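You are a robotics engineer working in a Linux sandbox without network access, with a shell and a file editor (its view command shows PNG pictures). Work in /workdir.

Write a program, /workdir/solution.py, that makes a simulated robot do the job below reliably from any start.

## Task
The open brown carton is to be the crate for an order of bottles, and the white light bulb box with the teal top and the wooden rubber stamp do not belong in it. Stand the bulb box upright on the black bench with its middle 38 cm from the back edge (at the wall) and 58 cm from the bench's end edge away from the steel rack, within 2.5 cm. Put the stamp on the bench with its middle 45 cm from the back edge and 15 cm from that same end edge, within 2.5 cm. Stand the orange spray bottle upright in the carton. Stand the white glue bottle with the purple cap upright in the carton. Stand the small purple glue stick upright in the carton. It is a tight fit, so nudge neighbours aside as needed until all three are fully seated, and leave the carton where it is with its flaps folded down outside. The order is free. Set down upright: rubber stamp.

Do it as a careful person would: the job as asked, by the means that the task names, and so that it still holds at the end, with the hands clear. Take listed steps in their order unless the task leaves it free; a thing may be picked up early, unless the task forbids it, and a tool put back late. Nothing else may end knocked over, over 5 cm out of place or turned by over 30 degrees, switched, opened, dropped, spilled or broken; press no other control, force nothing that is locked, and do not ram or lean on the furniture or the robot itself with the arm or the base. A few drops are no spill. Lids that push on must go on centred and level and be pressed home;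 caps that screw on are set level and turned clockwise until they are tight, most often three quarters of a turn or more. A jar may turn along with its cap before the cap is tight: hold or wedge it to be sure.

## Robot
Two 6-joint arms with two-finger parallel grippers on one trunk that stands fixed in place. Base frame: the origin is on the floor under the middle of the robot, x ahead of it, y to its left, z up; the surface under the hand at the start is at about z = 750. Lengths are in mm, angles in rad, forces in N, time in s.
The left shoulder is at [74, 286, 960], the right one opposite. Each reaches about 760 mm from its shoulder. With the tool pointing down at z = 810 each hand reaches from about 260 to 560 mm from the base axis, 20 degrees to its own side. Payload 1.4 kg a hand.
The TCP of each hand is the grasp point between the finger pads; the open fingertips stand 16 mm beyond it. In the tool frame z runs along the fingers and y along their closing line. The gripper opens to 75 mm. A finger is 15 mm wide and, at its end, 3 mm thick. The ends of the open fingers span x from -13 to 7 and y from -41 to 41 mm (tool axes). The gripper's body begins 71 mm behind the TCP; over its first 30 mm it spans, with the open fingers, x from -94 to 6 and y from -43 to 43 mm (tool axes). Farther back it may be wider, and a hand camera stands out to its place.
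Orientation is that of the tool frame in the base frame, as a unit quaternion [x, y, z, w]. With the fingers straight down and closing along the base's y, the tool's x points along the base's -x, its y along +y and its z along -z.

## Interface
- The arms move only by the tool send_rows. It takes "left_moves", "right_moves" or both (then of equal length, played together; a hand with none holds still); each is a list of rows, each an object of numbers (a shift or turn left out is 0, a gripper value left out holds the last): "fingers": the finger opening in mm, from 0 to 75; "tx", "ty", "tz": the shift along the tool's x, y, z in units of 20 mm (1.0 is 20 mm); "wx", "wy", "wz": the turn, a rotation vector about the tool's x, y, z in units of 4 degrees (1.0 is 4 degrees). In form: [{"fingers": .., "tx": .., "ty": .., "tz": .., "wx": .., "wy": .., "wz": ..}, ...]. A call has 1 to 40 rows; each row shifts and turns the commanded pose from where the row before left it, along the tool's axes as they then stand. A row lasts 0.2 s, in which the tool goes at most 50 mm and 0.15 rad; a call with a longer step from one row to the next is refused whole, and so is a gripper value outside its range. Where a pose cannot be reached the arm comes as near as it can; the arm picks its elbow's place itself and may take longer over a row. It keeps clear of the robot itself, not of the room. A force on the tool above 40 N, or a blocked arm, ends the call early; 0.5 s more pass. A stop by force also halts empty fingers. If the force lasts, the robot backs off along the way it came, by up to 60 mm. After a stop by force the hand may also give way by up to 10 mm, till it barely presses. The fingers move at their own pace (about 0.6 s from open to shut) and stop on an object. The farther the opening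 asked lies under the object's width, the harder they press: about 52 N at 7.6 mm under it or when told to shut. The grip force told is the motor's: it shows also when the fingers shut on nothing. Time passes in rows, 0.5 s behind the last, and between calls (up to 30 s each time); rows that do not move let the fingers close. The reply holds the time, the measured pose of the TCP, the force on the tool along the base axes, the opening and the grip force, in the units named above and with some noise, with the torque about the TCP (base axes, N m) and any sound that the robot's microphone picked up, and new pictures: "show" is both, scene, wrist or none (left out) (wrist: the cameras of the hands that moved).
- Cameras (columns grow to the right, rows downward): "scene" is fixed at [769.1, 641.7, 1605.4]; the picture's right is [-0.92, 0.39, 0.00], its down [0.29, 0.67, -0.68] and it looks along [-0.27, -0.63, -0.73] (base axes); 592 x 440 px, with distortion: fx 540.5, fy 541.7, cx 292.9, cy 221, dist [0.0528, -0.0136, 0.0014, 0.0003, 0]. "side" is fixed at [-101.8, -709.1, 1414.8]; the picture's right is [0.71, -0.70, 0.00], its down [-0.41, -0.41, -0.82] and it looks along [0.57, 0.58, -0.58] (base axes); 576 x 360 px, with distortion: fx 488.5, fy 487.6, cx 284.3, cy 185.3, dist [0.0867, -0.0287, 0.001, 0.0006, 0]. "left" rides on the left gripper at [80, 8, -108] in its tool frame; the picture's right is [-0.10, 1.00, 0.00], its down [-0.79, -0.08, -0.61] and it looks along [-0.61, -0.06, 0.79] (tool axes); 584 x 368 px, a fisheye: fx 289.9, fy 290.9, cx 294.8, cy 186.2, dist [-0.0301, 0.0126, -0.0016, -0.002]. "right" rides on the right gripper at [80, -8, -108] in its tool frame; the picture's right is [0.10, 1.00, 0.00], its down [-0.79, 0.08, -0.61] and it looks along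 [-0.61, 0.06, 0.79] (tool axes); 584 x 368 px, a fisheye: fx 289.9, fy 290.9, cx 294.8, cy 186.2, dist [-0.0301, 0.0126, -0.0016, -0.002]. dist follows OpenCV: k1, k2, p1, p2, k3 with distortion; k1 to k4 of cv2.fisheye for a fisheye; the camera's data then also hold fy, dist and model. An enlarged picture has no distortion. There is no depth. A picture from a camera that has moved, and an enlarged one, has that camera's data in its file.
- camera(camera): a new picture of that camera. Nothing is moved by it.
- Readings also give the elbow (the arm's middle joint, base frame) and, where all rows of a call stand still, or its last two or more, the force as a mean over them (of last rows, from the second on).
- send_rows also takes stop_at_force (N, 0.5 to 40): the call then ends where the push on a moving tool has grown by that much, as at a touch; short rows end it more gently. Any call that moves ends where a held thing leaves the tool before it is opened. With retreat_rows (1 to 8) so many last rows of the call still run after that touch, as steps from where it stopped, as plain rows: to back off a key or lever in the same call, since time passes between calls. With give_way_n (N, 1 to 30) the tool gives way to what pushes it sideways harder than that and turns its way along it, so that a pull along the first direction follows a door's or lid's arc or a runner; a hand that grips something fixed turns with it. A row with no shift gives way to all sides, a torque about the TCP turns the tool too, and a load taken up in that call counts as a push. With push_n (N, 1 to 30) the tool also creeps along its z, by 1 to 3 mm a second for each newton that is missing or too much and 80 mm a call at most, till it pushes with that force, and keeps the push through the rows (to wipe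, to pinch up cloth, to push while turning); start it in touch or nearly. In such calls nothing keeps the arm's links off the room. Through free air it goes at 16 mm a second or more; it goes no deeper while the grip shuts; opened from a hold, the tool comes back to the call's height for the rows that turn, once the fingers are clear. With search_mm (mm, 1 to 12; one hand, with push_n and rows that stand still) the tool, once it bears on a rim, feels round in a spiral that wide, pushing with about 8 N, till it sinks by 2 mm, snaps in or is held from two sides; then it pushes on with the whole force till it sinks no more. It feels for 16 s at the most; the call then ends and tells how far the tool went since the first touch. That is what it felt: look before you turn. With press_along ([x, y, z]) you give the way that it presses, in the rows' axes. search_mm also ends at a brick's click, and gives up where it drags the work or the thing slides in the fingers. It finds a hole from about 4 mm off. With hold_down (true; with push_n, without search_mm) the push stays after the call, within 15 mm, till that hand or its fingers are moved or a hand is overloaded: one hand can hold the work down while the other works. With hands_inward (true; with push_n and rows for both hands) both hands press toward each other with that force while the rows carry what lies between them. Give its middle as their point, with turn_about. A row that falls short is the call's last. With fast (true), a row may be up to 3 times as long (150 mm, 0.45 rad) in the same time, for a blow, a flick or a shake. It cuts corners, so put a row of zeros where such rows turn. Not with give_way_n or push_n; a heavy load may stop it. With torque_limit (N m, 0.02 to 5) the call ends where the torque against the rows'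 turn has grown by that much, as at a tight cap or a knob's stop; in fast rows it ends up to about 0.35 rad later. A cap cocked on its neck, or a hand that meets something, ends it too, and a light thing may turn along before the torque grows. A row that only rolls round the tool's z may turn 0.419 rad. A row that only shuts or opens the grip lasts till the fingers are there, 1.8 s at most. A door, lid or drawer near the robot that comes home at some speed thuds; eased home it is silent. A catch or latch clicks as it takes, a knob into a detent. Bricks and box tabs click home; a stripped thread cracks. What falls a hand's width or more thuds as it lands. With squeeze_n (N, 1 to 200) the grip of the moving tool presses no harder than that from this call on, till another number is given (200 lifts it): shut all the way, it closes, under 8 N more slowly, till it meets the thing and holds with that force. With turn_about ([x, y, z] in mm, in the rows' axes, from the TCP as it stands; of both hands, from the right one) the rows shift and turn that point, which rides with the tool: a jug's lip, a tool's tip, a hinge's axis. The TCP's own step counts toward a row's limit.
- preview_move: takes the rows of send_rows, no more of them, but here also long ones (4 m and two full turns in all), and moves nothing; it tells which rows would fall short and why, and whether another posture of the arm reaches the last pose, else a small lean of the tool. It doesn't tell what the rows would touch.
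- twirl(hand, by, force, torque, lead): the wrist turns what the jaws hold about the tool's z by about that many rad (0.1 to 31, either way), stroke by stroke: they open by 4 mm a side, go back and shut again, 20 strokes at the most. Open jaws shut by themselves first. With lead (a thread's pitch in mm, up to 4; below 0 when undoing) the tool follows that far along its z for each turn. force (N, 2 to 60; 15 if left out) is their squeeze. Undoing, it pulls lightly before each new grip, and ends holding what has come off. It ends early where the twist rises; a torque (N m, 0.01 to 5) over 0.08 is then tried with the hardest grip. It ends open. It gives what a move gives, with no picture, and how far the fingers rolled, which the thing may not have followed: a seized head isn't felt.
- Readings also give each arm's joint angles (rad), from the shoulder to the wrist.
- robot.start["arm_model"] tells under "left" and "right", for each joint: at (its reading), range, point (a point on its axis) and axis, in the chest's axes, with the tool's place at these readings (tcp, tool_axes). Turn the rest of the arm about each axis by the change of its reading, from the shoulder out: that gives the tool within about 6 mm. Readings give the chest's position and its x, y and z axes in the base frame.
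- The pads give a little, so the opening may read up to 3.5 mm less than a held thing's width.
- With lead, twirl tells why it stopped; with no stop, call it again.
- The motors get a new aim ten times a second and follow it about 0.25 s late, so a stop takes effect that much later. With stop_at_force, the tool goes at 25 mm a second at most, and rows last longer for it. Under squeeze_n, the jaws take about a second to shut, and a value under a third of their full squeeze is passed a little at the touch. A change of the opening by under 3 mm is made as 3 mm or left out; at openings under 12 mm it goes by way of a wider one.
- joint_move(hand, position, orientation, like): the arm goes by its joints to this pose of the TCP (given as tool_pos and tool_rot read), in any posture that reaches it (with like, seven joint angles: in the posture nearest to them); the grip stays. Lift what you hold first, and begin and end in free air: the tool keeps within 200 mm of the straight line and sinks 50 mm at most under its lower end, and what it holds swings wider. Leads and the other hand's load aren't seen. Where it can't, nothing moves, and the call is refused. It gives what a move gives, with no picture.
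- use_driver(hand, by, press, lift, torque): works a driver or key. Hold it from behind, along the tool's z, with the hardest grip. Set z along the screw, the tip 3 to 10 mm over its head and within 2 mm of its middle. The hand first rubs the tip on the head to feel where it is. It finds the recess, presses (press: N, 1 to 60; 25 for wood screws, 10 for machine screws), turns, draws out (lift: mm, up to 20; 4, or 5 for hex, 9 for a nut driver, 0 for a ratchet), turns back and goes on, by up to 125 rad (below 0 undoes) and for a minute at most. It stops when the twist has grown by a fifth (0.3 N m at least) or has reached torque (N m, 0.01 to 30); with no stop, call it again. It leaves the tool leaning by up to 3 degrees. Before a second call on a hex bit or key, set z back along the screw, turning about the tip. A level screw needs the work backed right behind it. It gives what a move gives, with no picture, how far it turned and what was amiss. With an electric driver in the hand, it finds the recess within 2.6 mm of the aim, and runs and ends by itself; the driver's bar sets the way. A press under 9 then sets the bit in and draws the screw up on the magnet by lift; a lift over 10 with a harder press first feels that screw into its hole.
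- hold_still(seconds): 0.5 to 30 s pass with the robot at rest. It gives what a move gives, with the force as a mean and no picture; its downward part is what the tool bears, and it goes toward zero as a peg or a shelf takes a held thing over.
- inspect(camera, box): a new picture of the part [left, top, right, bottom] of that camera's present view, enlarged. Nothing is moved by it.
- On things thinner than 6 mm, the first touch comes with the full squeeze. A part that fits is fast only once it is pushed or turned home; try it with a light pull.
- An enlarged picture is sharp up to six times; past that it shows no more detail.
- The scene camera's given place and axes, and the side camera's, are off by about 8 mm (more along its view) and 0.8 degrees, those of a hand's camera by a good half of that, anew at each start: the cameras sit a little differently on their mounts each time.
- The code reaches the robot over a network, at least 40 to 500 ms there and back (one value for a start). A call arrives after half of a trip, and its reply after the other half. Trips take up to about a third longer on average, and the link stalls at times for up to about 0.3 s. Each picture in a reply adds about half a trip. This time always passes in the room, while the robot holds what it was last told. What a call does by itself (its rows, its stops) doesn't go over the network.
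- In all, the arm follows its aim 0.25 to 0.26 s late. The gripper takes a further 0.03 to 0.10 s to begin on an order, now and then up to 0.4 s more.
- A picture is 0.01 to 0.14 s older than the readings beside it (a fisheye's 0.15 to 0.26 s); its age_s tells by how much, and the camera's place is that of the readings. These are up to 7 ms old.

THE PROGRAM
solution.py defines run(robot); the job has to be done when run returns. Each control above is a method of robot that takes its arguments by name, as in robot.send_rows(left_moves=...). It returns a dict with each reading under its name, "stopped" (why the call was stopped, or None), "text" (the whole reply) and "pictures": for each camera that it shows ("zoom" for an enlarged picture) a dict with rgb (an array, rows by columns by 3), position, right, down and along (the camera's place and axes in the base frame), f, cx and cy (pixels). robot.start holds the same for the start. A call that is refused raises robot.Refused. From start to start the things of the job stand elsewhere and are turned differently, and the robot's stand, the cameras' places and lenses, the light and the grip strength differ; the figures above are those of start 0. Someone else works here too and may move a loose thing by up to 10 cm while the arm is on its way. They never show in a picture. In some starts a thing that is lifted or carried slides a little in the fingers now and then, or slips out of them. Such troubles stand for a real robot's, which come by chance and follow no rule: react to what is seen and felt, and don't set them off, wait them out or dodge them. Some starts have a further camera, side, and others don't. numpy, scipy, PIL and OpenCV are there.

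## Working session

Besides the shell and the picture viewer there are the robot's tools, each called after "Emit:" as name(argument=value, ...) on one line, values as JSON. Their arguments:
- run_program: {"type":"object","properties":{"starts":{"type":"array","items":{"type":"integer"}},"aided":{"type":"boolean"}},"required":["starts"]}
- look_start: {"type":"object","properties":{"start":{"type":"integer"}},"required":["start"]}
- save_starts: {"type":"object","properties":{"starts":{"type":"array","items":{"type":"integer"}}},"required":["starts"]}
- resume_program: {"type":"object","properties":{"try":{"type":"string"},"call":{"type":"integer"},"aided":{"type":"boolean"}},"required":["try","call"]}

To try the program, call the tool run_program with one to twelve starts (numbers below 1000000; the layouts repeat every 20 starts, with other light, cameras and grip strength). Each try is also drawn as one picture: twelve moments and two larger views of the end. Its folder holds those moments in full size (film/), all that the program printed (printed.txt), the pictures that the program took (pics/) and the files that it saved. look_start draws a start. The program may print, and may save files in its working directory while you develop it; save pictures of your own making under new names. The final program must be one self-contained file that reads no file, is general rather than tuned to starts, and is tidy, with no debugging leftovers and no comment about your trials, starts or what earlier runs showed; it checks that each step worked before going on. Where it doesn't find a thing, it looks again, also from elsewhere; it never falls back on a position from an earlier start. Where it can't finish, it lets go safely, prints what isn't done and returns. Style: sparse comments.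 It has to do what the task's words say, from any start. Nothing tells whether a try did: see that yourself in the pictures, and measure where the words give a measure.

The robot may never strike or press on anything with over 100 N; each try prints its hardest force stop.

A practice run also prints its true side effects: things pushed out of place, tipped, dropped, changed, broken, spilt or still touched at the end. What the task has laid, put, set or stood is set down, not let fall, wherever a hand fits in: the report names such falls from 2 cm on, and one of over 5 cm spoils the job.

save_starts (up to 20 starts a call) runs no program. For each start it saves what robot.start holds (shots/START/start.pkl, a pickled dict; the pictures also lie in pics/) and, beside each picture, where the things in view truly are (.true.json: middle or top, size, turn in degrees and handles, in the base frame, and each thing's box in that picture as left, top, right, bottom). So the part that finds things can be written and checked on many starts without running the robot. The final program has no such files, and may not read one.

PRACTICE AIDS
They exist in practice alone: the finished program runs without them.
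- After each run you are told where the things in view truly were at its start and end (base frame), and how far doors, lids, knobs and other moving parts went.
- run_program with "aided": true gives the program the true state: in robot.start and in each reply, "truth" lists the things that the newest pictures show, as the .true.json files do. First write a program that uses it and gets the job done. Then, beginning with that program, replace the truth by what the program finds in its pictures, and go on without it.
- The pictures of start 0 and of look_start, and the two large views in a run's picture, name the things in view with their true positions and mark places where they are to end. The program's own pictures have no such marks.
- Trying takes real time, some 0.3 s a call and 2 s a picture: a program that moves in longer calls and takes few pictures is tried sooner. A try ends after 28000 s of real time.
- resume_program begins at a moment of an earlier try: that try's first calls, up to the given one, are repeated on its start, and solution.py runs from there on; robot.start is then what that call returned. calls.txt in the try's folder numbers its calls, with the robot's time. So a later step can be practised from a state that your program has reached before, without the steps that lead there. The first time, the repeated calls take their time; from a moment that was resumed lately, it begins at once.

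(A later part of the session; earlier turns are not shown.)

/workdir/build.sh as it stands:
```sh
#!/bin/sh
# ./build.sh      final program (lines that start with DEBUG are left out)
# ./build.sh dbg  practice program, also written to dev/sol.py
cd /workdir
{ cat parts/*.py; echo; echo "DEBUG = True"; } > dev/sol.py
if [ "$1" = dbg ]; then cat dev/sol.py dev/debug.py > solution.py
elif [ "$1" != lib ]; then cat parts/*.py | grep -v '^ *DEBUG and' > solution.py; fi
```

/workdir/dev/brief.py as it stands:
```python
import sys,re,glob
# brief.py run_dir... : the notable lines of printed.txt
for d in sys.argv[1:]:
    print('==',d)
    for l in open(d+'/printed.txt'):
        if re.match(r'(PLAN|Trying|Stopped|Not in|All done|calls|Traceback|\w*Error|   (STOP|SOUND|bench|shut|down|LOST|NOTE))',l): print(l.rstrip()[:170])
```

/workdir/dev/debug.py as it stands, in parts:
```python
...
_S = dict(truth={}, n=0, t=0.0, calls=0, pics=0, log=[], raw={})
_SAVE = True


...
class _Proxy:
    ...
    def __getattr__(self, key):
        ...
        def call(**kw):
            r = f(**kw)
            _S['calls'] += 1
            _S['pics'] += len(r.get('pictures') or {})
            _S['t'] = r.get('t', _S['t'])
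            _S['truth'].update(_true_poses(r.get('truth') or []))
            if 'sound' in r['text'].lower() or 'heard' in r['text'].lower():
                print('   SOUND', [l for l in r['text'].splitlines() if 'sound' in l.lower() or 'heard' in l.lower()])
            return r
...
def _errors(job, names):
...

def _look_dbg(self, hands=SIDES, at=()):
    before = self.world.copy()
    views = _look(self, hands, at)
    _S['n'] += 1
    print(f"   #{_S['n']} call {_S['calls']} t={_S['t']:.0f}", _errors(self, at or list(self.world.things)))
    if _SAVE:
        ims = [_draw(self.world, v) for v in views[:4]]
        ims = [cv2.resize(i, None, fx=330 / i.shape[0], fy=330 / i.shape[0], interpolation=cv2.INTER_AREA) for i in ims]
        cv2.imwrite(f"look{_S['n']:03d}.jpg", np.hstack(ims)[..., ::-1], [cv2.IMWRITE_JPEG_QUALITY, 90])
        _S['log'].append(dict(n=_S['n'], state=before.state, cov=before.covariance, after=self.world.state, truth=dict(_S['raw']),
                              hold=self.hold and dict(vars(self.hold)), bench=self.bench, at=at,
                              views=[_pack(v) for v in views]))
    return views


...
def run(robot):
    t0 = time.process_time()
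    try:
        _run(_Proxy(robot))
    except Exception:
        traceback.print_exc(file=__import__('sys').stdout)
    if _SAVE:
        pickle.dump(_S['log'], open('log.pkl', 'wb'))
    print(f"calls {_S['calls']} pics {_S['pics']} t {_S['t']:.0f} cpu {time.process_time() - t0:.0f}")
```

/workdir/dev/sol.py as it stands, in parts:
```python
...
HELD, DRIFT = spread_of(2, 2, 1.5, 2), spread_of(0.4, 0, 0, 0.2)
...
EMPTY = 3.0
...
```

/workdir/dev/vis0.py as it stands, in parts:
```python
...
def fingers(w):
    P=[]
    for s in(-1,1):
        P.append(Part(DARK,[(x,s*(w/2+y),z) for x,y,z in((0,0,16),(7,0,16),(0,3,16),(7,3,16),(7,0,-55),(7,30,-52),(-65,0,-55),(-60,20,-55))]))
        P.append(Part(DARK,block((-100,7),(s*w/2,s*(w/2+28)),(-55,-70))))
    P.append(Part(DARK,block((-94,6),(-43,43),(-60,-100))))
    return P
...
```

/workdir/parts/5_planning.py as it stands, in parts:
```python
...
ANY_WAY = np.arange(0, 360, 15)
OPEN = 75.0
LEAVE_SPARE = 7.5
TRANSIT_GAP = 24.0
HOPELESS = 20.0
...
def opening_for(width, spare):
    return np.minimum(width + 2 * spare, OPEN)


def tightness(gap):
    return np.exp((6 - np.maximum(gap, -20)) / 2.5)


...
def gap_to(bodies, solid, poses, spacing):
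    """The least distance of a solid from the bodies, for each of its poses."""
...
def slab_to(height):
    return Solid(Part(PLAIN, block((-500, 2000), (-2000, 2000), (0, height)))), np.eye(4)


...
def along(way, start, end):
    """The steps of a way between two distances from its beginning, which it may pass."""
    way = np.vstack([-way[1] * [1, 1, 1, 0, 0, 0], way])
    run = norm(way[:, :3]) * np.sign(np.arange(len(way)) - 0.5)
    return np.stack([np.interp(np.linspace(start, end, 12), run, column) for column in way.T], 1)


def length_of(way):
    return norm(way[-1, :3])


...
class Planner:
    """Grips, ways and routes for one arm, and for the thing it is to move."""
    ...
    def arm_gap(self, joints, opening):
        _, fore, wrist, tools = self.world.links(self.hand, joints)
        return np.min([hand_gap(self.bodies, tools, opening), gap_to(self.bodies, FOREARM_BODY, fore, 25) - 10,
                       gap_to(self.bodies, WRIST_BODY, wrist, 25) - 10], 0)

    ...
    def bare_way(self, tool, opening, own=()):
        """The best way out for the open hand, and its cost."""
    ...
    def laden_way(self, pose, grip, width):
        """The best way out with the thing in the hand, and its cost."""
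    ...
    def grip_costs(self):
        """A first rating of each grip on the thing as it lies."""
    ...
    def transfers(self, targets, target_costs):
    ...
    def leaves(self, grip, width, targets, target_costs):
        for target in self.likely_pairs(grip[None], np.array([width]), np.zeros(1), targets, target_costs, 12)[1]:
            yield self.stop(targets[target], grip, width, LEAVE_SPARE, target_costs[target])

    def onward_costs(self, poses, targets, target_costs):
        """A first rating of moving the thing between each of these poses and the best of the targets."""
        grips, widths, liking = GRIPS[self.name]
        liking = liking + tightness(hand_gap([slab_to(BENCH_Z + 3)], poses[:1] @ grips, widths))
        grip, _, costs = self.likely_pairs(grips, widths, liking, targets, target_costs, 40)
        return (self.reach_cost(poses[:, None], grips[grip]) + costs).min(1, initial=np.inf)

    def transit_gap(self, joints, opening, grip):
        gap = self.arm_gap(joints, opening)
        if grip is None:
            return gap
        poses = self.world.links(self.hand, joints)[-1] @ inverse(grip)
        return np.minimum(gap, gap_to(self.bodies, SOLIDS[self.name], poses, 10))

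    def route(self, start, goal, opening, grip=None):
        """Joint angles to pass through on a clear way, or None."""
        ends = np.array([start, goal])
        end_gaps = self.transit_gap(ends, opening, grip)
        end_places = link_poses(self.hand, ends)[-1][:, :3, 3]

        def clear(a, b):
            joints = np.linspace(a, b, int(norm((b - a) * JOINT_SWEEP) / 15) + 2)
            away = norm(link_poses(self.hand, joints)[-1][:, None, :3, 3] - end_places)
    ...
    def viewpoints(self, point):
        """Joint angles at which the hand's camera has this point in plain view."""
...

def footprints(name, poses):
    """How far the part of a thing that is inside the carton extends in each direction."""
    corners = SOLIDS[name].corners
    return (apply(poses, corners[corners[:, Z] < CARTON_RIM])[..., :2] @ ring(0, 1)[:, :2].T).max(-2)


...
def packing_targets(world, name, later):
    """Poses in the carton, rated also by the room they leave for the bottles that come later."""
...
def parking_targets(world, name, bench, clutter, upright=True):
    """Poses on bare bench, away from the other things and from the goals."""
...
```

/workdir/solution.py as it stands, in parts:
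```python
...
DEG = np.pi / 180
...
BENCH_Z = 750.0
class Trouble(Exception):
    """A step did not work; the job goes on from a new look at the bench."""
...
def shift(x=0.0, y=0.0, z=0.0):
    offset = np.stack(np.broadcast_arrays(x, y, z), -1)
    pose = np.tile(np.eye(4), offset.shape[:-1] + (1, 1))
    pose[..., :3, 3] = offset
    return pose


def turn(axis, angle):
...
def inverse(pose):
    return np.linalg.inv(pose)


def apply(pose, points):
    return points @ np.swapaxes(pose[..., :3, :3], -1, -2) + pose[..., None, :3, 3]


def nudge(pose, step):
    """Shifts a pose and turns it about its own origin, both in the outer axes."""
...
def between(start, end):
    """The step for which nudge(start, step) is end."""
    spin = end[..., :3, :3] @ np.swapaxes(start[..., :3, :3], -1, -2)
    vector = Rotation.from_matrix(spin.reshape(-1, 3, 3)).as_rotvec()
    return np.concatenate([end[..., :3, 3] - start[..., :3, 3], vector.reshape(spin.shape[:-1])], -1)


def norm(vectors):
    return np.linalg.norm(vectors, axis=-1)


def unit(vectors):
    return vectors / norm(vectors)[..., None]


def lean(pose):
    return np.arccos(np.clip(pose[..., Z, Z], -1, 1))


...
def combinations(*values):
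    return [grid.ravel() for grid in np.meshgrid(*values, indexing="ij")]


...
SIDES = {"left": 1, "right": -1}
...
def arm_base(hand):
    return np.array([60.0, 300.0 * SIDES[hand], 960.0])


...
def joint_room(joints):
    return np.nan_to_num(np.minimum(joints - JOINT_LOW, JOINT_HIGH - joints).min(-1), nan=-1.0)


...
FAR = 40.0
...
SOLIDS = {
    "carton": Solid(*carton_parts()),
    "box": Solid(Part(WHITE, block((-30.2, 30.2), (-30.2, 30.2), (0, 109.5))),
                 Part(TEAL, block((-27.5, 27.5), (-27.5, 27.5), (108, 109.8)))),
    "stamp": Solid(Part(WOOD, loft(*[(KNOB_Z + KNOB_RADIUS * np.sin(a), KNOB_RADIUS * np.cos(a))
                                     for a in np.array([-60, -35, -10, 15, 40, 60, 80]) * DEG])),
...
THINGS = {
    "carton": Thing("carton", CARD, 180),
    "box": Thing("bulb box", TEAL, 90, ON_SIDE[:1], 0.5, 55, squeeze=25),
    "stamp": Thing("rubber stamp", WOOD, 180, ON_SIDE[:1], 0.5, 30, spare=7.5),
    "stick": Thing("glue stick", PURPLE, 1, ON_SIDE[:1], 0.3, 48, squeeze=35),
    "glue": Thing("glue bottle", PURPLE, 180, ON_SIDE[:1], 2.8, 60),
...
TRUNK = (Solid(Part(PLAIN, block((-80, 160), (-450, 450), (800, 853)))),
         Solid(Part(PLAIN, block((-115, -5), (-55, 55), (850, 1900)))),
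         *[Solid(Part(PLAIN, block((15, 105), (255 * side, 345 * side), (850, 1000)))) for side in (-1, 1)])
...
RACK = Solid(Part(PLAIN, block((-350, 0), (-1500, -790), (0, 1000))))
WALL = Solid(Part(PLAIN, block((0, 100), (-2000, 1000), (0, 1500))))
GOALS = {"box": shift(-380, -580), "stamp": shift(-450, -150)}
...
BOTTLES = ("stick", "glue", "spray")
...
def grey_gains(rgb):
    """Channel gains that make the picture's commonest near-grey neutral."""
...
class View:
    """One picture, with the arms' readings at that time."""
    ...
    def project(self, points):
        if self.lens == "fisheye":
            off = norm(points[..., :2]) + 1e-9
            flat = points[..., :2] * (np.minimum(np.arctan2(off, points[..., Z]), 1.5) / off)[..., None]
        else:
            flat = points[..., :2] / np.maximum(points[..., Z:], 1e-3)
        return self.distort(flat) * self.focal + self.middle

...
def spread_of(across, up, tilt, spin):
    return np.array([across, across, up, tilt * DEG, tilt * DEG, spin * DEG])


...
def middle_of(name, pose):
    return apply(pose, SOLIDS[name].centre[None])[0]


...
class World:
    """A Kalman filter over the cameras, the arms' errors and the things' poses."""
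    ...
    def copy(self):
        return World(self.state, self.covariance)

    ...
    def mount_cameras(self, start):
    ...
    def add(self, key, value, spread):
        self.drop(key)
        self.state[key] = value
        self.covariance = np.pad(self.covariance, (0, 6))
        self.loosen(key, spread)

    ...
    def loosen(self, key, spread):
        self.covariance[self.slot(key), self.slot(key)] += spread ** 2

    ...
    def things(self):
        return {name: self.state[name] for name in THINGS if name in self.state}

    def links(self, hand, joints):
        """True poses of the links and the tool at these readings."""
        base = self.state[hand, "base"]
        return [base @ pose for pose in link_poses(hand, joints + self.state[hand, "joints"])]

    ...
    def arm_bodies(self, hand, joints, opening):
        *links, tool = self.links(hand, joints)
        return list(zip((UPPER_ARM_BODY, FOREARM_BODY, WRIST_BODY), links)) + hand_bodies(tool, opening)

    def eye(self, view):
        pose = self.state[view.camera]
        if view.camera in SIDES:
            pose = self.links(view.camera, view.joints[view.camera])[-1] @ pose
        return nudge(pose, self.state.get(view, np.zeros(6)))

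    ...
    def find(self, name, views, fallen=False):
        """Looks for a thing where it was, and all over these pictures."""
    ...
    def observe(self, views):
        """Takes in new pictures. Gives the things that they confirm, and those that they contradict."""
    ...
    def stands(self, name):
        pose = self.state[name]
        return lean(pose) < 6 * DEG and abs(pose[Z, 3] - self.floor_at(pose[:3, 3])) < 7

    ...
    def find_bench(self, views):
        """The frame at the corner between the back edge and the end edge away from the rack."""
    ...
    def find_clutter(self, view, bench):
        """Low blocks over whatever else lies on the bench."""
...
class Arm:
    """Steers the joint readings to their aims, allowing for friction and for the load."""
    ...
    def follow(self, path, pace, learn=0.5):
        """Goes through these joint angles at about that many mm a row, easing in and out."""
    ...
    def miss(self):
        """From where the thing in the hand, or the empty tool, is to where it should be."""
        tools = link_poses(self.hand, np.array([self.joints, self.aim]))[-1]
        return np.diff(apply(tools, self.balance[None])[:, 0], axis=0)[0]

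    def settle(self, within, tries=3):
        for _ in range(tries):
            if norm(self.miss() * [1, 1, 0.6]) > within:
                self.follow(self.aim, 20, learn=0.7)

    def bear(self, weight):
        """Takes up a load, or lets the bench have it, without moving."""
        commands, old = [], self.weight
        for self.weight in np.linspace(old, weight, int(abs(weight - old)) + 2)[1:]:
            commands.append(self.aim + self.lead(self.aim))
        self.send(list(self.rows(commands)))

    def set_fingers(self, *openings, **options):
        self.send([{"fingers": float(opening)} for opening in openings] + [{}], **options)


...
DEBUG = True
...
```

```bash
cd /workdir && cat > parts/7_job.py <<'EOF'
# ---------------------------------------------------------------- the job

ABOVE_ALL = BENCH_Z + 225
POST = np.array([-0.7, -0.7, 2.0, 1.37, 0.87, -1.8])  # out of the way, the camera toward the bench
REGRIP_COST = 3.0
MOST_MOVES = 7


@dataclass
class Hold:
    name: str
    hand: str
    grip: np.ndarray
    width: float


class Job:
    def __init__(self, robot):
        self.robot, self.world = robot, World()
        self.world.mount_cameras(robot.start)
        self.arms = {hand: Arm(robot, hand) for hand in SIDES}
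        self.fixed = [camera for camera in robot.start["pictures"] if camera not in SIDES]
        self.wide_views, self.gains = {}, {}
        self.bench, self.clutter, self.hold = None, [], None
        self.missing, self.moves = set(THINGS), dict.fromkeys(THINGS, 0)

    # ---- seeing

    def view(self, camera, focus=None):
        """A new picture; of a fixed camera, enlarged around the focus if that is given."""
        picture = None
        if focus is not None and camera in self.fixed:
            wide = self.wide_views[camera]
            pixels = wide.project(apply(inverse(self.world.state[camera]), focus))
            middle, half = (pixels.min(0) + pixels.max(0)) / 2, np.maximum(np.ptp(pixels, axis=0) / 2 + 15, 60)
            box = np.clip([middle - half, middle + half], 0, wide.size).astype(int)
            if (box[1] - box[0]).min() > 50:
                picture = self.robot.inspect(camera=camera, box=box.ravel().tolist())["pictures"]["zoom"]
        whole = picture is None
        if whole:
            picture = self.robot.camera(camera=camera)["pictures"][camera]
            self.gains[camera] = grey_gains(picture["rgb"])
        view = View(camera, picture, self.gains[camera], {hand: arm.joints for hand, arm in self.arms.items()},
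                    {hand: arm.opening for hand, arm in self.arms.items()})
        if camera in SIDES:
            view.unsteadiness *= 1 + 0.5 * self.arms[camera].weight
        elif whole:
            self.wide_views[camera] = view
        return view

    def look(self, hands=SIDES, at=None):
        """Checks all things against new pictures, and looks for those that aren't where they were."""
        world, held, focus = self.world, self.hold and self.hold.name, None
        if held:
            world.add(held, self.held_pose(), HELD)
        if at:
            near = norm((world.state[at] - world.state["carton"])[:2, 3]) < 150
            focus = np.vstack([apply(world.state[name], SOLIDS[name].corners) for name in [at] + ["carton"] * int(near)])
            hands = SIDES if near and len(self.fixed) < 2 else hands
        views = [self.view(camera, focus) for camera in (*self.fixed, *hands)]
        seen, lost = world.observe(views, [name for name in world.things if name != held])
        self.missing -= seen
        if held:
            self.track(views)
        lost = [name for name in lost if name not in self.missing or name == at]
        if lost and at:
            views += [self.view(camera) for camera in self.fixed]
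        for name in lost:
            self.seek(name, views)
        return views

    def track(self, views):
        """Follows the held thing, which may slide, swing or spin in the fingers."""
        hold, tool = self.hold, self.tool(self.hold.hand)
        swing, slide = combinations(np.arange(-84, 85, 12) * DEG, (0, 10, 20))
        slips = np.vstack([shift(z=-slide) @ tool @ turn(Y, swing) @ inverse(hold.grip),
                           self.held_pose() @ turn(Z, np.arange(0, THINGS[hold.name].period, 20) * DEG)])
        self.world.follow(hold.name, slips, views)
        self.note_grip(inverse(self.world.state[hold.name]) @ tool)

    def note_grip(self, grip):
        self.hold.grip = grip
        self.arms[self.hold.hand].balance = (inverse(grip) @ [0, 0, THINGS[self.hold.name].balance_z, 1])[:3]

    def seek(self, name, views):
        if self.world.find(name, views):
            self.missing.discard(name)
        else:
            self.missing.add(name)

    def look_from_above(self, hand, point):
        """Looks at a point from as steep an angle as the hand can reach."""
        joints = self.cautious_planner(hand).viewpoints(point)
        if not len(joints):
            return []
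        sights = (self.world.links(hand, joints)[-1] @ self.world.state[hand])[:, :3, 3] - point
        costs = 0.05 * norm(joints - POST) + norm(sights) / 3000 - unit(sights)[:, Z]
        self.travel(hand, joints[costs.argmin()])
        views = self.look([hand])
        self.travel(hand, POST)
        return views

    def search(self, name):
        """Looks for a missing thing from one place after another."""
        carton = self.world.state["carton"][:3, 3]
        points = [self.world.state[name][:3, 3]] * 2 if name in self.world.state else []
        points += [carton + [x, y, 0] for x, y in ((0, 0), (0, -250), (0, 250), (200, -200), (200, 200))]
        for count, point in enumerate(points):
            hands = sorted(SIDES, key=lambda hand: norm(point - arm_base(hand)))
            if name in self.missing:
                views = self.look_from_above(hands[count == 1], point + [0, 0, 50])
            if name in self.missing and views:
                self.seek(name, views)

    # ---- moving

    def tool(self, hand):
        return self.world.links(hand, self.arms[hand].joints)[-1]

    def held_pose(self):
        return self.tool(self.hold.hand) @ inverse(self.hold.grip)

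    def planner(self, hand, name=None):
        other = self.arms["left" if hand == "right" else "right"]
        fixtures = self.world.arm_bodies(other.hand, other.joints, OPEN) + [(solid, np.eye(4)) for solid in TRUNK]
        if self.bench is not None:
            fixtures += [(RACK, self.bench), (WALL, self.bench), *self.clutter]
        return Planner(self.world, hand, fixtures, name)

    def cautious_planner(self, hand):
        """While a thing isn't accounted for, the hand keeps above all of them."""
        planner = self.planner(hand)
        if self.bench is None or self.missing:
            planner.bodies.append(slab_to(ABOVE_ALL))
        return planner

    def travel(self, hand, goal):
        arm, hold = self.arms[hand], self.hold
        if hold and hold.hand == hand:
            route = self.planner(hand, hold.name).route(arm.joints, goal, hold.width, hold.grip)
        else:
            route = self.cautious_planner(hand).route(arm.joints, goal, arm.opening)
            if route is None:
                route = self.planner(hand).route(arm.joints, goal, arm.opening)
        if route is None:
            raise Trouble("there is no clear way for the arm")
        for joints in route[1:]:
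            arm.follow(joints, 26 if hold else 40)

    def glide(self, hand, tools, within=None):
        """Takes the tool slowly through these poses."""
        arm = self.arms[hand]
        arm.follow(self.world.joints(hand, tools), 14)
        if within:
            arm.settle(within)
            DEBUG and print("   glide miss", arm.miss().round(1), "bias", (arm.bias / DEG).round(2))
            if norm(arm.miss()) > 10:
                raise Trouble("the hand was held up")

    def back_out(self, hand):
        """Takes the empty hand out from among the things."""
        arm, planner = self.arms[hand], self.planner(hand)
        if planner.arm_gap(arm.joints[None], arm.opening)[0] < TRANSIT_GAP - 4:
            way, cost = planner.bare_way(self.tool(hand), arm.opening)
            if np.isfinite(cost):
                self.glide(hand, nudge(self.tool(hand), way))

    def withdraw(self, hand):
        if norm(self.arms[hand].joints - POST) > 0.1:
            self.back_out(hand)
            self.travel(hand, POST)

    # ---- getting to know the bench

    def raise_arms(self):
        for hand, arm in self.arms.items():
            tool = self.tool(hand)
            axis = np.cross(unit((tool[:3, 3] - arm_base(hand)) * [1, 1, 0]), [0, 0, 1])
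            steps = [[0, 0, rise, *axis * tilt] for rise, tilt in ((12, 0.05), (35, 0.2), (75, 0.4), (120, 0.62))]
            arm.follow(self.world.joints(hand, nudge(tool, steps)), 25)
        for hand in SIDES:
            self.travel(hand, POST)

    def find_things(self, views):
        for name in ("carton", "spray", "glue", "stick", "box", "stamp"):
            if name in self.missing and (name == "carton" or "carton" not in self.missing):
                self.seek(name, views)

    def calibrate(self, hand):
        """Looks at the carton and along the bench from postures that differ widely."""
        carton, views, postures = self.world.state["carton"][:3, 3], [], [POST]
        for offset in ([0, 0, 90], [0, 0, 90], [0, 0, 90], [60, 170 * SIDES[hand], 0], [160, 90 * SIDES[hand], 0]):
            joints = self.cautious_planner(hand).viewpoints(carton + offset)
            if len(joints):
                postures.append(joints[norm(joints[:, None] - postures).min(1).argmax()])
                self.travel(hand, postures[-1])
                views.append(self.view(hand))
                self.world.observe(views[-1:], list(self.world.things))
        self.travel(hand, POST)
        return views

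    def prepare(self):
        self.find_things([self.view(camera) for camera in self.fixed])
        if "carton" in self.missing:
            self.find_things([self.view(hand) for hand in SIDES])
        if "carton" in self.missing:
            raise Trouble("the carton was not found")
        views = [view for hand in SIDES for view in self.calibrate(hand)]
        bench = self.world.find_bench(views)
        if bench is None:
            raise Trouble("the bench's edges were not found")
        self.find_things(self.look() + views)
        self.clutter = [(solid, np.eye(4)) for solid in self.world.find_clutter(self.wide_views["scene"], bench)]
        self.bench = bench

    def survey(self):
        """Looks over the bench. At the end, nothing counts as in place until it is seen once more."""
        if not self.undone():
            self.missing = set(THINGS)
        self.find_things(self.look())
        for name in sorted(self.missing):
            self.search(name)

    # ---- choosing the next move

    def packed(self, name):
        return self.world.in_carton(middle_of(name, self.world.state[name]))

    def done(self, name):
        if self.bench is None or name in self.missing or not self.world.stands(name):
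            return False
        if name in GOALS:
            return norm((self.world.state[name] - self.bench @ GOALS[name])[:2, 3]) < 12
        return self.packed(name)

    def undone(self):
        return [name for name in (*GOALS, *BOTTLES) if not self.done(name)]

    def targets(self, name):
        world = self.world
        waiting = [other for other in BOTTLES if other != name and other in world.state and not self.packed(other)]
        if name in BOTTLES:
            return packing_targets(world, name, waiting)
        poses = (self.bench @ GOALS[name])[None] @ turn(Z, ANY_WAY * DEG)
        costs = tightness(gap_to(Planner(world, "left", [], name).things, SOLIDS[name], poses, 6) - 10)
        after = World({**world.state, name: poses[0]})
        for other in waiting:
            if norm(world.state[other][:2, 3] - poses[0, :2, 3]) < 250:
                costs += 10 * (ease_of_taking(after, other) > ease_of_taking(world, other) + 0.5)
        return poses, costs

    def parking(self, name, upright=True):
        return parking_targets(self.world, name, self.bench, self.clutter, upright)

    def plan(self, name):
        """The best move for a thing: to where it belongs, or else to a place to grip it anew."""
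        planners, (targets, costs) = [self.planner(hand, name) for hand in SIDES], self.targets(name)
        plans = [plan for planner in planners for plan in planner.transfers(targets, costs)]
        for upright in (True,) if self.world.stands(name) else (True, False):
            if min([plan.cost for plan in plans], default=np.inf) < (5 if upright else 15):
                break
            spots, spot_costs = self.parking(name, upright)
            onward = np.min([planner.onward_costs(spots, targets, np.minimum(costs, 5)) for planner in planners], 0)
            targets, costs = spots, spot_costs + np.minimum(onward, 8) + REGRIP_COST * (1 + self.moves[name])
            plans += [replace(plan, parks=True) for planner in planners for plan in planner.transfers(targets, costs)]
        return min([plan for plan in plans if plan.cost < 3 * HOPELESS], key=lambda plan: plan.cost, default=None)

    def next_plan(self):
        undone = [name for name in self.undone() if name not in self.missing and self.moves[name] < MOST_MOVES]
        in_the_way = [name for name in undone if self.packed(name)]
        detours = []
        for name in in_the_way + [name for name in undone if name not in in_the_way]:
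            plan = self.plan(name)
            if plan and (name in in_the_way or not plan.parks):
                return plan
            if plan:
                detours.append(plan)
                if name in BOTTLES:
                    break
        return min(detours, key=lambda plan: self.moves[plan.name], default=None)

    # ---- moving one thing

    def take(self, plan):
        world, name, hand, way = self.world, plan.name, plan.hand, plan.take.bare
        arm, thing = self.arms[hand], THINGS[name]
        arm.set_fingers(opening_for(plan.width, thing.spare))
        self.travel(hand, world.joints(hand, nudge(plan.take.pose @ plan.grip, way[-1])))
        for start, end in ((length_of(way), 38), (38, 0), (0, 0)):
            world.loosen(name, spread_of(3, 0, 0, 3))
            self.look([hand], at=name)
            planned, target = plan.take.pose @ plan.grip, world.state[name] @ plan.grip
            if name in ("stick", "stamp"):
                target = shift(*(target - planned)[:3, 3]) @ planned
            change = between(planned, target)
            if name in self.missing or norm(change[:3]) > 9 or norm(change[3:]) > 0.2:
                raise Trouble(f"the {thing.label} has moved")
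            tools = nudge(target, along(way, start, end))
            if norm(tools[-1, :3, 3] - self.tool(hand)[:3, 3]) > 4:
                self.glide(hand, tools, within=3)
        arm.set_fingers(0, 0, 0, 0, 0, 0, squeeze_n=thing.squeeze)
        DEBUG and print("   shut", arm.opening)
        self.moves[name] += 1
        if not -7 < arm.opening - plan.width < 5:
            arm.set_fingers(opening_for(plan.width, thing.spare))
            raise Trouble(f"the {thing.label} was not gripped")
        self.hold = Hold(name, hand, plan.grip, arm.opening + 1.5)
        off_centre = (inverse(target) @ self.tool(hand))[Y, 3]
        self.note_grip(inverse(world.state[name]) @ self.tool(hand) @ shift(y=-off_centre))
        arm.aim, pose = arm.joints, self.held_pose()
        arm.bear(thing.weight)
        self.glide(hand, nudge(pose, plan.take.laden) @ self.hold.grip)
        self.lift_clear()

    def check_hold(self):
        hold = self.hold
        if abs(self.arms[hold.hand].opening - hold.width) > 7:
            raise Trouble(f"the {THINGS[hold.name].label} slipped")
        self.look([hold.hand], at=hold.name)

    def lift_clear(self):
        """Lifts the held thing until it hangs free."""
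        world, hold = self.world, self.hold
        for _ in range(4):
            self.check_hold()
            pose, planner = world.state[hold.name], self.planner(hold.hand, hold.name)
            if planner.transit_gap(self.arms[hold.hand].joints[None], hold.width, hold.grip)[0] > 8:
                return
            height = max(world.height(hold.name), 0)
            way, cost = planner.laden_way(shift(z=-height) @ pose, hold.grip, hold.width)
            if not np.isfinite(cost) or height > length_of(way) - 5:
                return
            steps = along(way, height, length_of(way))
            self.glide(hold.hand, nudge(pose, steps - steps[0]) @ hold.grip)

    def choose_stop(self, plan):
        """Where to leave the thing, now that it is known how it hangs in the hand."""
        hold, stops = self.hold, []
        planner = self.planner(hold.hand, hold.name)
        if plan and plan.parks:
            stops = [planner.stop(plan.leave.pose, hold.grip, hold.width, LEAVE_SPARE)]
        elif plan:
            stops = list(planner.leaves(hold.grip, hold.width, *self.targets(hold.name)))
        for upright in (True, False):
            if min([stop.cost for stop in stops], default=np.inf) > HOPELESS:
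                spots, costs = self.parking(hold.name, upright)
                stops += planner.leaves(hold.grip, hold.width, spots, costs + (5 if upright else 15))
        stop = min(stops, key=lambda stop: stop.cost, default=None)
        if stop is None or not np.isfinite(stop.cost):
            raise Trouble(f"there is no place to leave the {THINGS[hold.name].label}")
        return stop

    def lower(self, stop):
        """Brings the held thing down in stages, looking at each. Tells whether it got there."""
        world, hold = self.world, self.hold
        top, inside = length_of(stop.laden), world.in_carton(stop.pose[:3, 3])
        in_carton = inverse(world.state["carton"]) @ stop.pose
        room = self.planner(hold.hand, hold.name).leeway(nudge(stop.pose, stop.laden), hold.grip, hold.width)
        self.travel(hold.hand, world.joints(hold.hand, nudge(stop.pose, stop.laden[-1]) @ hold.grip))
        heights = (top, top - 12, 80, 16, -2) if inside else (top, 16, -2)
        for start, end in zip(heights, heights[1:]):
            self.check_hold()
            pose = world.state["carton"] @ in_carton if inside else stop.pose
            rest = nudge(pose, along(stop.laden, start, 0))
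            if self.planner(hold.hand, hold.name).leeway(rest, hold.grip, hold.width) < min(room - 3, 2):
                DEBUG and print("   NOTE no leeway", round(room, 1), start)
                return False
            self.glide(hold.hand, nudge(pose, along(stop.laden, start, end)) @ hold.grip, 3 if end > 0 else None)
        return self.seat(pose)

    def seat(self, pose):
        """Lets the floor take the weight. Tells whether the thing rests there as it should."""
        world, hold = self.world, self.hold
        arm, height = self.arms[hold.hand], np.inf
        arm.bear(0.0)
        for _ in range(3):
            self.check_hold()
            before, height = height, world.height(hold.name)
            DEBUG and print("   down", (world.state[hold.name] - pose)[:3, 3].round(1), round(height, 1), round(lean(inverse(pose) @ world.state[hold.name]) / DEG, 1))
            if not 2.5 < height < before - 1.5:
                break
            lower = shift(z=-min(height + 1, 8)) @ world.links(hold.hand, arm.aim)[-1]
            arm.follow(world.joints(hold.hand, lower), 10, learn=0)
        if height < 8 and lean(inverse(pose) @ world.state[hold.name]) < 7 * DEG:
            return True
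        arm.bear(THINGS[hold.name].weight)
        return False

    def let_go(self):
        hold, arm = self.hold, self.arms[self.hold.hand]
        self.hold, arm.weight, arm.balance = None, 0.0, np.zeros(3)
        self.world.rest(hold.name)
        self.missing.add(hold.name)
        if arm.opening > EMPTY:
            wide = opening_for(hold.width, LEAVE_SPARE)
            arm.set_fingers(*np.minimum([arm.opening + 4, arm.opening + 9, wide], wide))
            self.back_out(hold.hand)
        self.look([hold.hand], at=hold.name)

    def leave(self, plan=None):
        for _ in range(3):
            if self.lower(self.choose_stop(plan)):
                return self.let_go()
            self.lift_clear()
        raise Trouble(f"the {THINGS[self.hold.name].label} did not go down")

    def clear_hands(self):
        """Sets down what is still held, and takes the hands to their posts."""
        if self.hold and self.arms[self.hold.hand].opening < EMPTY:
            self.let_go()
        elif self.hold:
            self.hold.width = self.arms[self.hold.hand].opening + 1.5
            self.lift_clear()
            self.leave()
        for hand in SIDES:
            self.withdraw(hand)

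    def advance(self):
        """Does the next step. Tells whether there was one."""
        self.clear_hands()
        if self.bench is None:
            self.prepare()
        self.survey()
        plan = self.next_plan()
        if plan:
            DEBUG and print("PLAN", plan.name, plan.hand, "parks" * plan.parks, round(plan.take.cost, 1), round(plan.leave.cost, 1), "tilt", round(180 - lean(plan.grip) / DEG), plan.grip[:3, 3].round(), plan.leave.pose[:3, 3].round(), round(lean(plan.leave.pose) / DEG))
            self.take(plan)
            self.leave(plan)
        return plan is not None

    def put_down_here(self):
        """The last resort: lowers the held thing until it meets something, and opens the hand."""
        hold, arm = self.hold, self.arms[self.hold.hand]
        for _ in range(30):
            self.glide(hold.hand, shift(z=[-8]) @ self.world.links(hold.hand, arm.aim)[-1])
            self.world.add(hold.name, self.held_pose(), HELD)
            if self.world.height(hold.name) < 3 or arm.miss()[Z] < -8:
                break
        arm.bear(0.0)
        self.let_go()


def tried(step):
    """Runs a step and gives its result, or None after trouble."""
    try:
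        return step()
    except Trouble as trouble:
        print(f"Trouble: {trouble}.")


def run(robot):
    job = Job(robot)
    tried(job.raise_arms)
    for _ in range(20):
        if tried(job.advance) is False:
            break
    tried(job.clear_hands)
    if job.hold:
        tried(job.put_down_here)
        tried(job.clear_hands)
    undone = ", ".join(THINGS[name].label for name in job.undone())
    print(f"Not in place: {undone}." if undone else "All done.")
EOF
python - <<'EOF'
def sub(path, *pairs):
    s=open(path).read()
    for a,b in pairs:
        assert s.count(a)==1,(path,a,s.count(a))
        s=s.replace(a,b)
    open(path,'w').write(s)
sub('/workdir/parts/5_planning.py',
('''    def route(self, start''','''    def leeway(self, poses, grip, width):
        """The least room that the arm and the held thing have at these poses."""
        joints = self.world.joints(self.hand, poses @ grip)
        if joint_room(joints).min() < 0:
            return -FAR
        own_gaps = gap_to(self.things, SOLIDS[self.name], shift(z=10) @ poses, 6)
        return min(self.arm_gap(joints, width).min(), own_gaps.min())

    def route(self, start'''),
('''def footprints(name''','''def ease_of_taking(world, name):
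    """The cost of the best grip with either hand."""
    return min(Planner(world, hand, [], name).grip_costs().min() for hand in SIDES)


def footprints(name'''))
sub('/workdir/dev/debug.py',
("def _look_dbg(self, hands=SIDES, at=()):","def _look_dbg(self, hands=SIDES, at=None):"),
("_errors(self, at or list(self.world.things))","_errors(self, [at] if at else list(self.world.things))"),
("""            r = f(**kw)
""","""            if _S['pics'] > _BUDGET:
                raise RuntimeError('picture budget')
            r = f(**kw)
"""),
("_SAVE = True\n","""_SAVE, _BUDGET = True, 430
_out, _print = open('log.txt', 'w'), print


def print(*a, **k):
    _print(*a, file=_out, flush=True)
    if isinstance(a[0], str) and a[0].startswith(('All done', 'Not in', 'calls', 'Trouble', 'Traceback')):
        _print(str(a[0])[-110:], *a[1:])
"""),
("traceback.print_exc(file=__import__('sys').stdout)","print(traceback.format_exc())"),
("    before = self.world.copy()\n","    before, hold = self.world.copy(), self.hold and dict(vars(self.hold))\n"),
("hold=self.hold and dict(vars(self.hold)), bench","hold=hold, bench"))
sub('/workdir/dev/brief.py',("printed.txt'","log.txt'"),("Trying|","Trouble|"),("|shut|down",""))
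EOF
./build.sh dbg; cat dev/t_plan.py; python -m pyflakes solution.py 2>&1 | head
```

```text
from util import *
sol.DEBUG=False
class R: pass
def desc(p,w):
    loc=inverse(w.state['carton'])@p.leave.pose
    return f"{p.name} {p.hand[0]}{'P' if p.parks else ''} {p.take.cost:.1f}+{p.leave.cost:.1f} t{180-lean(p.grip)/DEG:.0f} z{p.grip[2,3]:.0f}"+(f" [{loc[0,3]:.0f},{loc[1,3]:.0f},{heading(loc)/DEG:.0f}]" if w.in_carton(p.leave.pose[:3,3]) else '')
for k in map(int,sys.argv[1:]):
    d,T=shot(k); r=R(); r.start=d; job=Job(r); w=job.world
    for n,P in T.items(): w.add(n,P,spread_of(1,1,1,1))
    c=T['carton'][:3,3]; job.bench=shift(c[0]+570,c[1]+400,750); job.missing=set()
    if 'stamp' not in T: w.add('stamp',shift(c[0]+21,c[1]+21,753)@turn(Z,np.pi/2),spread_of(1,1,1,1))
    for h,side in SIDES.items(): job.arms[h].joints=job.posts[h]=joints_for(h, shift(250, 430 * side, 1160) @ pointing(-0.75 * side, 0.75))
    out=[]; t0=time.time()
    for i in range(10):
        p=job.next_plan()
        if p is None: break
        pl=job.planner(p.hand,p.name)
        a=w.joints(p.hand,nudge(p.take.pose,p.take.laden[-1])@p.grip); b=w.joints(p.hand,nudge(p.leave.pose,p.leave.laden[-1])@p.grip)
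        r1=job.planner(p.hand).route(job.posts[p.hand],w.joints(p.hand,nudge(p.take.pose@p.grip,p.take.bare[-1])),opening_for(p.width,13))
        r2=pl.route(a,b,p.width,p.grip)
        out.append(desc(p,w)+' r'+''.join('X' if r is None else str(len(r)) for r in (r1,r2))); w.state[p.name]=p.leave.pose; job.moves[p.name]+=1
    print(k,' | '.join(out),job.undone() or '',round(time.time()-t0),flush=True)
python3.13: No module named pyflakes
```

```bash
cd /workdir && ls && wc -l parts/*.py dev/*.py && cat build.sh
```

```text
build.sh
dev
parts
parts_v1
pics
runs
shots
solution.py
start0
   144 parts/1_geometry.py
   185 parts/2_shapes.py
   219 parts/3_vision.py
   384 parts/4_world.py
   335 parts/5_planning.py
    96 parts/6_arm.py
   462 parts/7_job.py
    36 dev/armerr.py
    86 dev/base.py
     6 dev/brief.py
   129 dev/debug.py
    20 dev/k0.py
    16 dev/k1.py
    13 dev/mont.py
    34 dev/p_collect.py
    29 dev/p_fric.py
    29 dev/p_shape.py
    85 dev/shapefit.py
  1827 dev/sol.py
    11 dev/summ.py
    13 dev/t1.py
    23 dev/t2.py
    13 dev/t3.py
    12 dev/t_b2.py
    22 dev/t_bench.py
    20 dev/t_box.py
    25 dev/t_cal.py
    33 dev/t_col.py
    11 dev/t_find.py
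    15 dev/t_fr.py
    18 dev/t_knob.py
    22 dev/t_plan.py
    21 dev/t_post.py
    47 dev/t_shape2.py
    27 dev/t_share.py
    22 dev/t_stamp.py
    12 dev/tile.py
    54 dev/util.py
   143 dev/vis0.py
    15 dev/w2.py
    12 dev/w3.py
    30 dev/warp.py
  4756 total
#!/bin/sh
# ./build.sh      final program (lines that start with DEBUG are left out)
# ./build.sh dbg  practice program, also written to dev/sol.py
cd /workdir
{ cat parts/*.py; echo; echo "DEBUG = True"; } > dev/sol.py
if [ "$1" = dbg ]; then cat dev/sol.py dev/debug.py > solution.py
elif [ "$1" != lib ]; then cat parts/*.py | grep -v '^ *DEBUG and' > solution.py; fi
```

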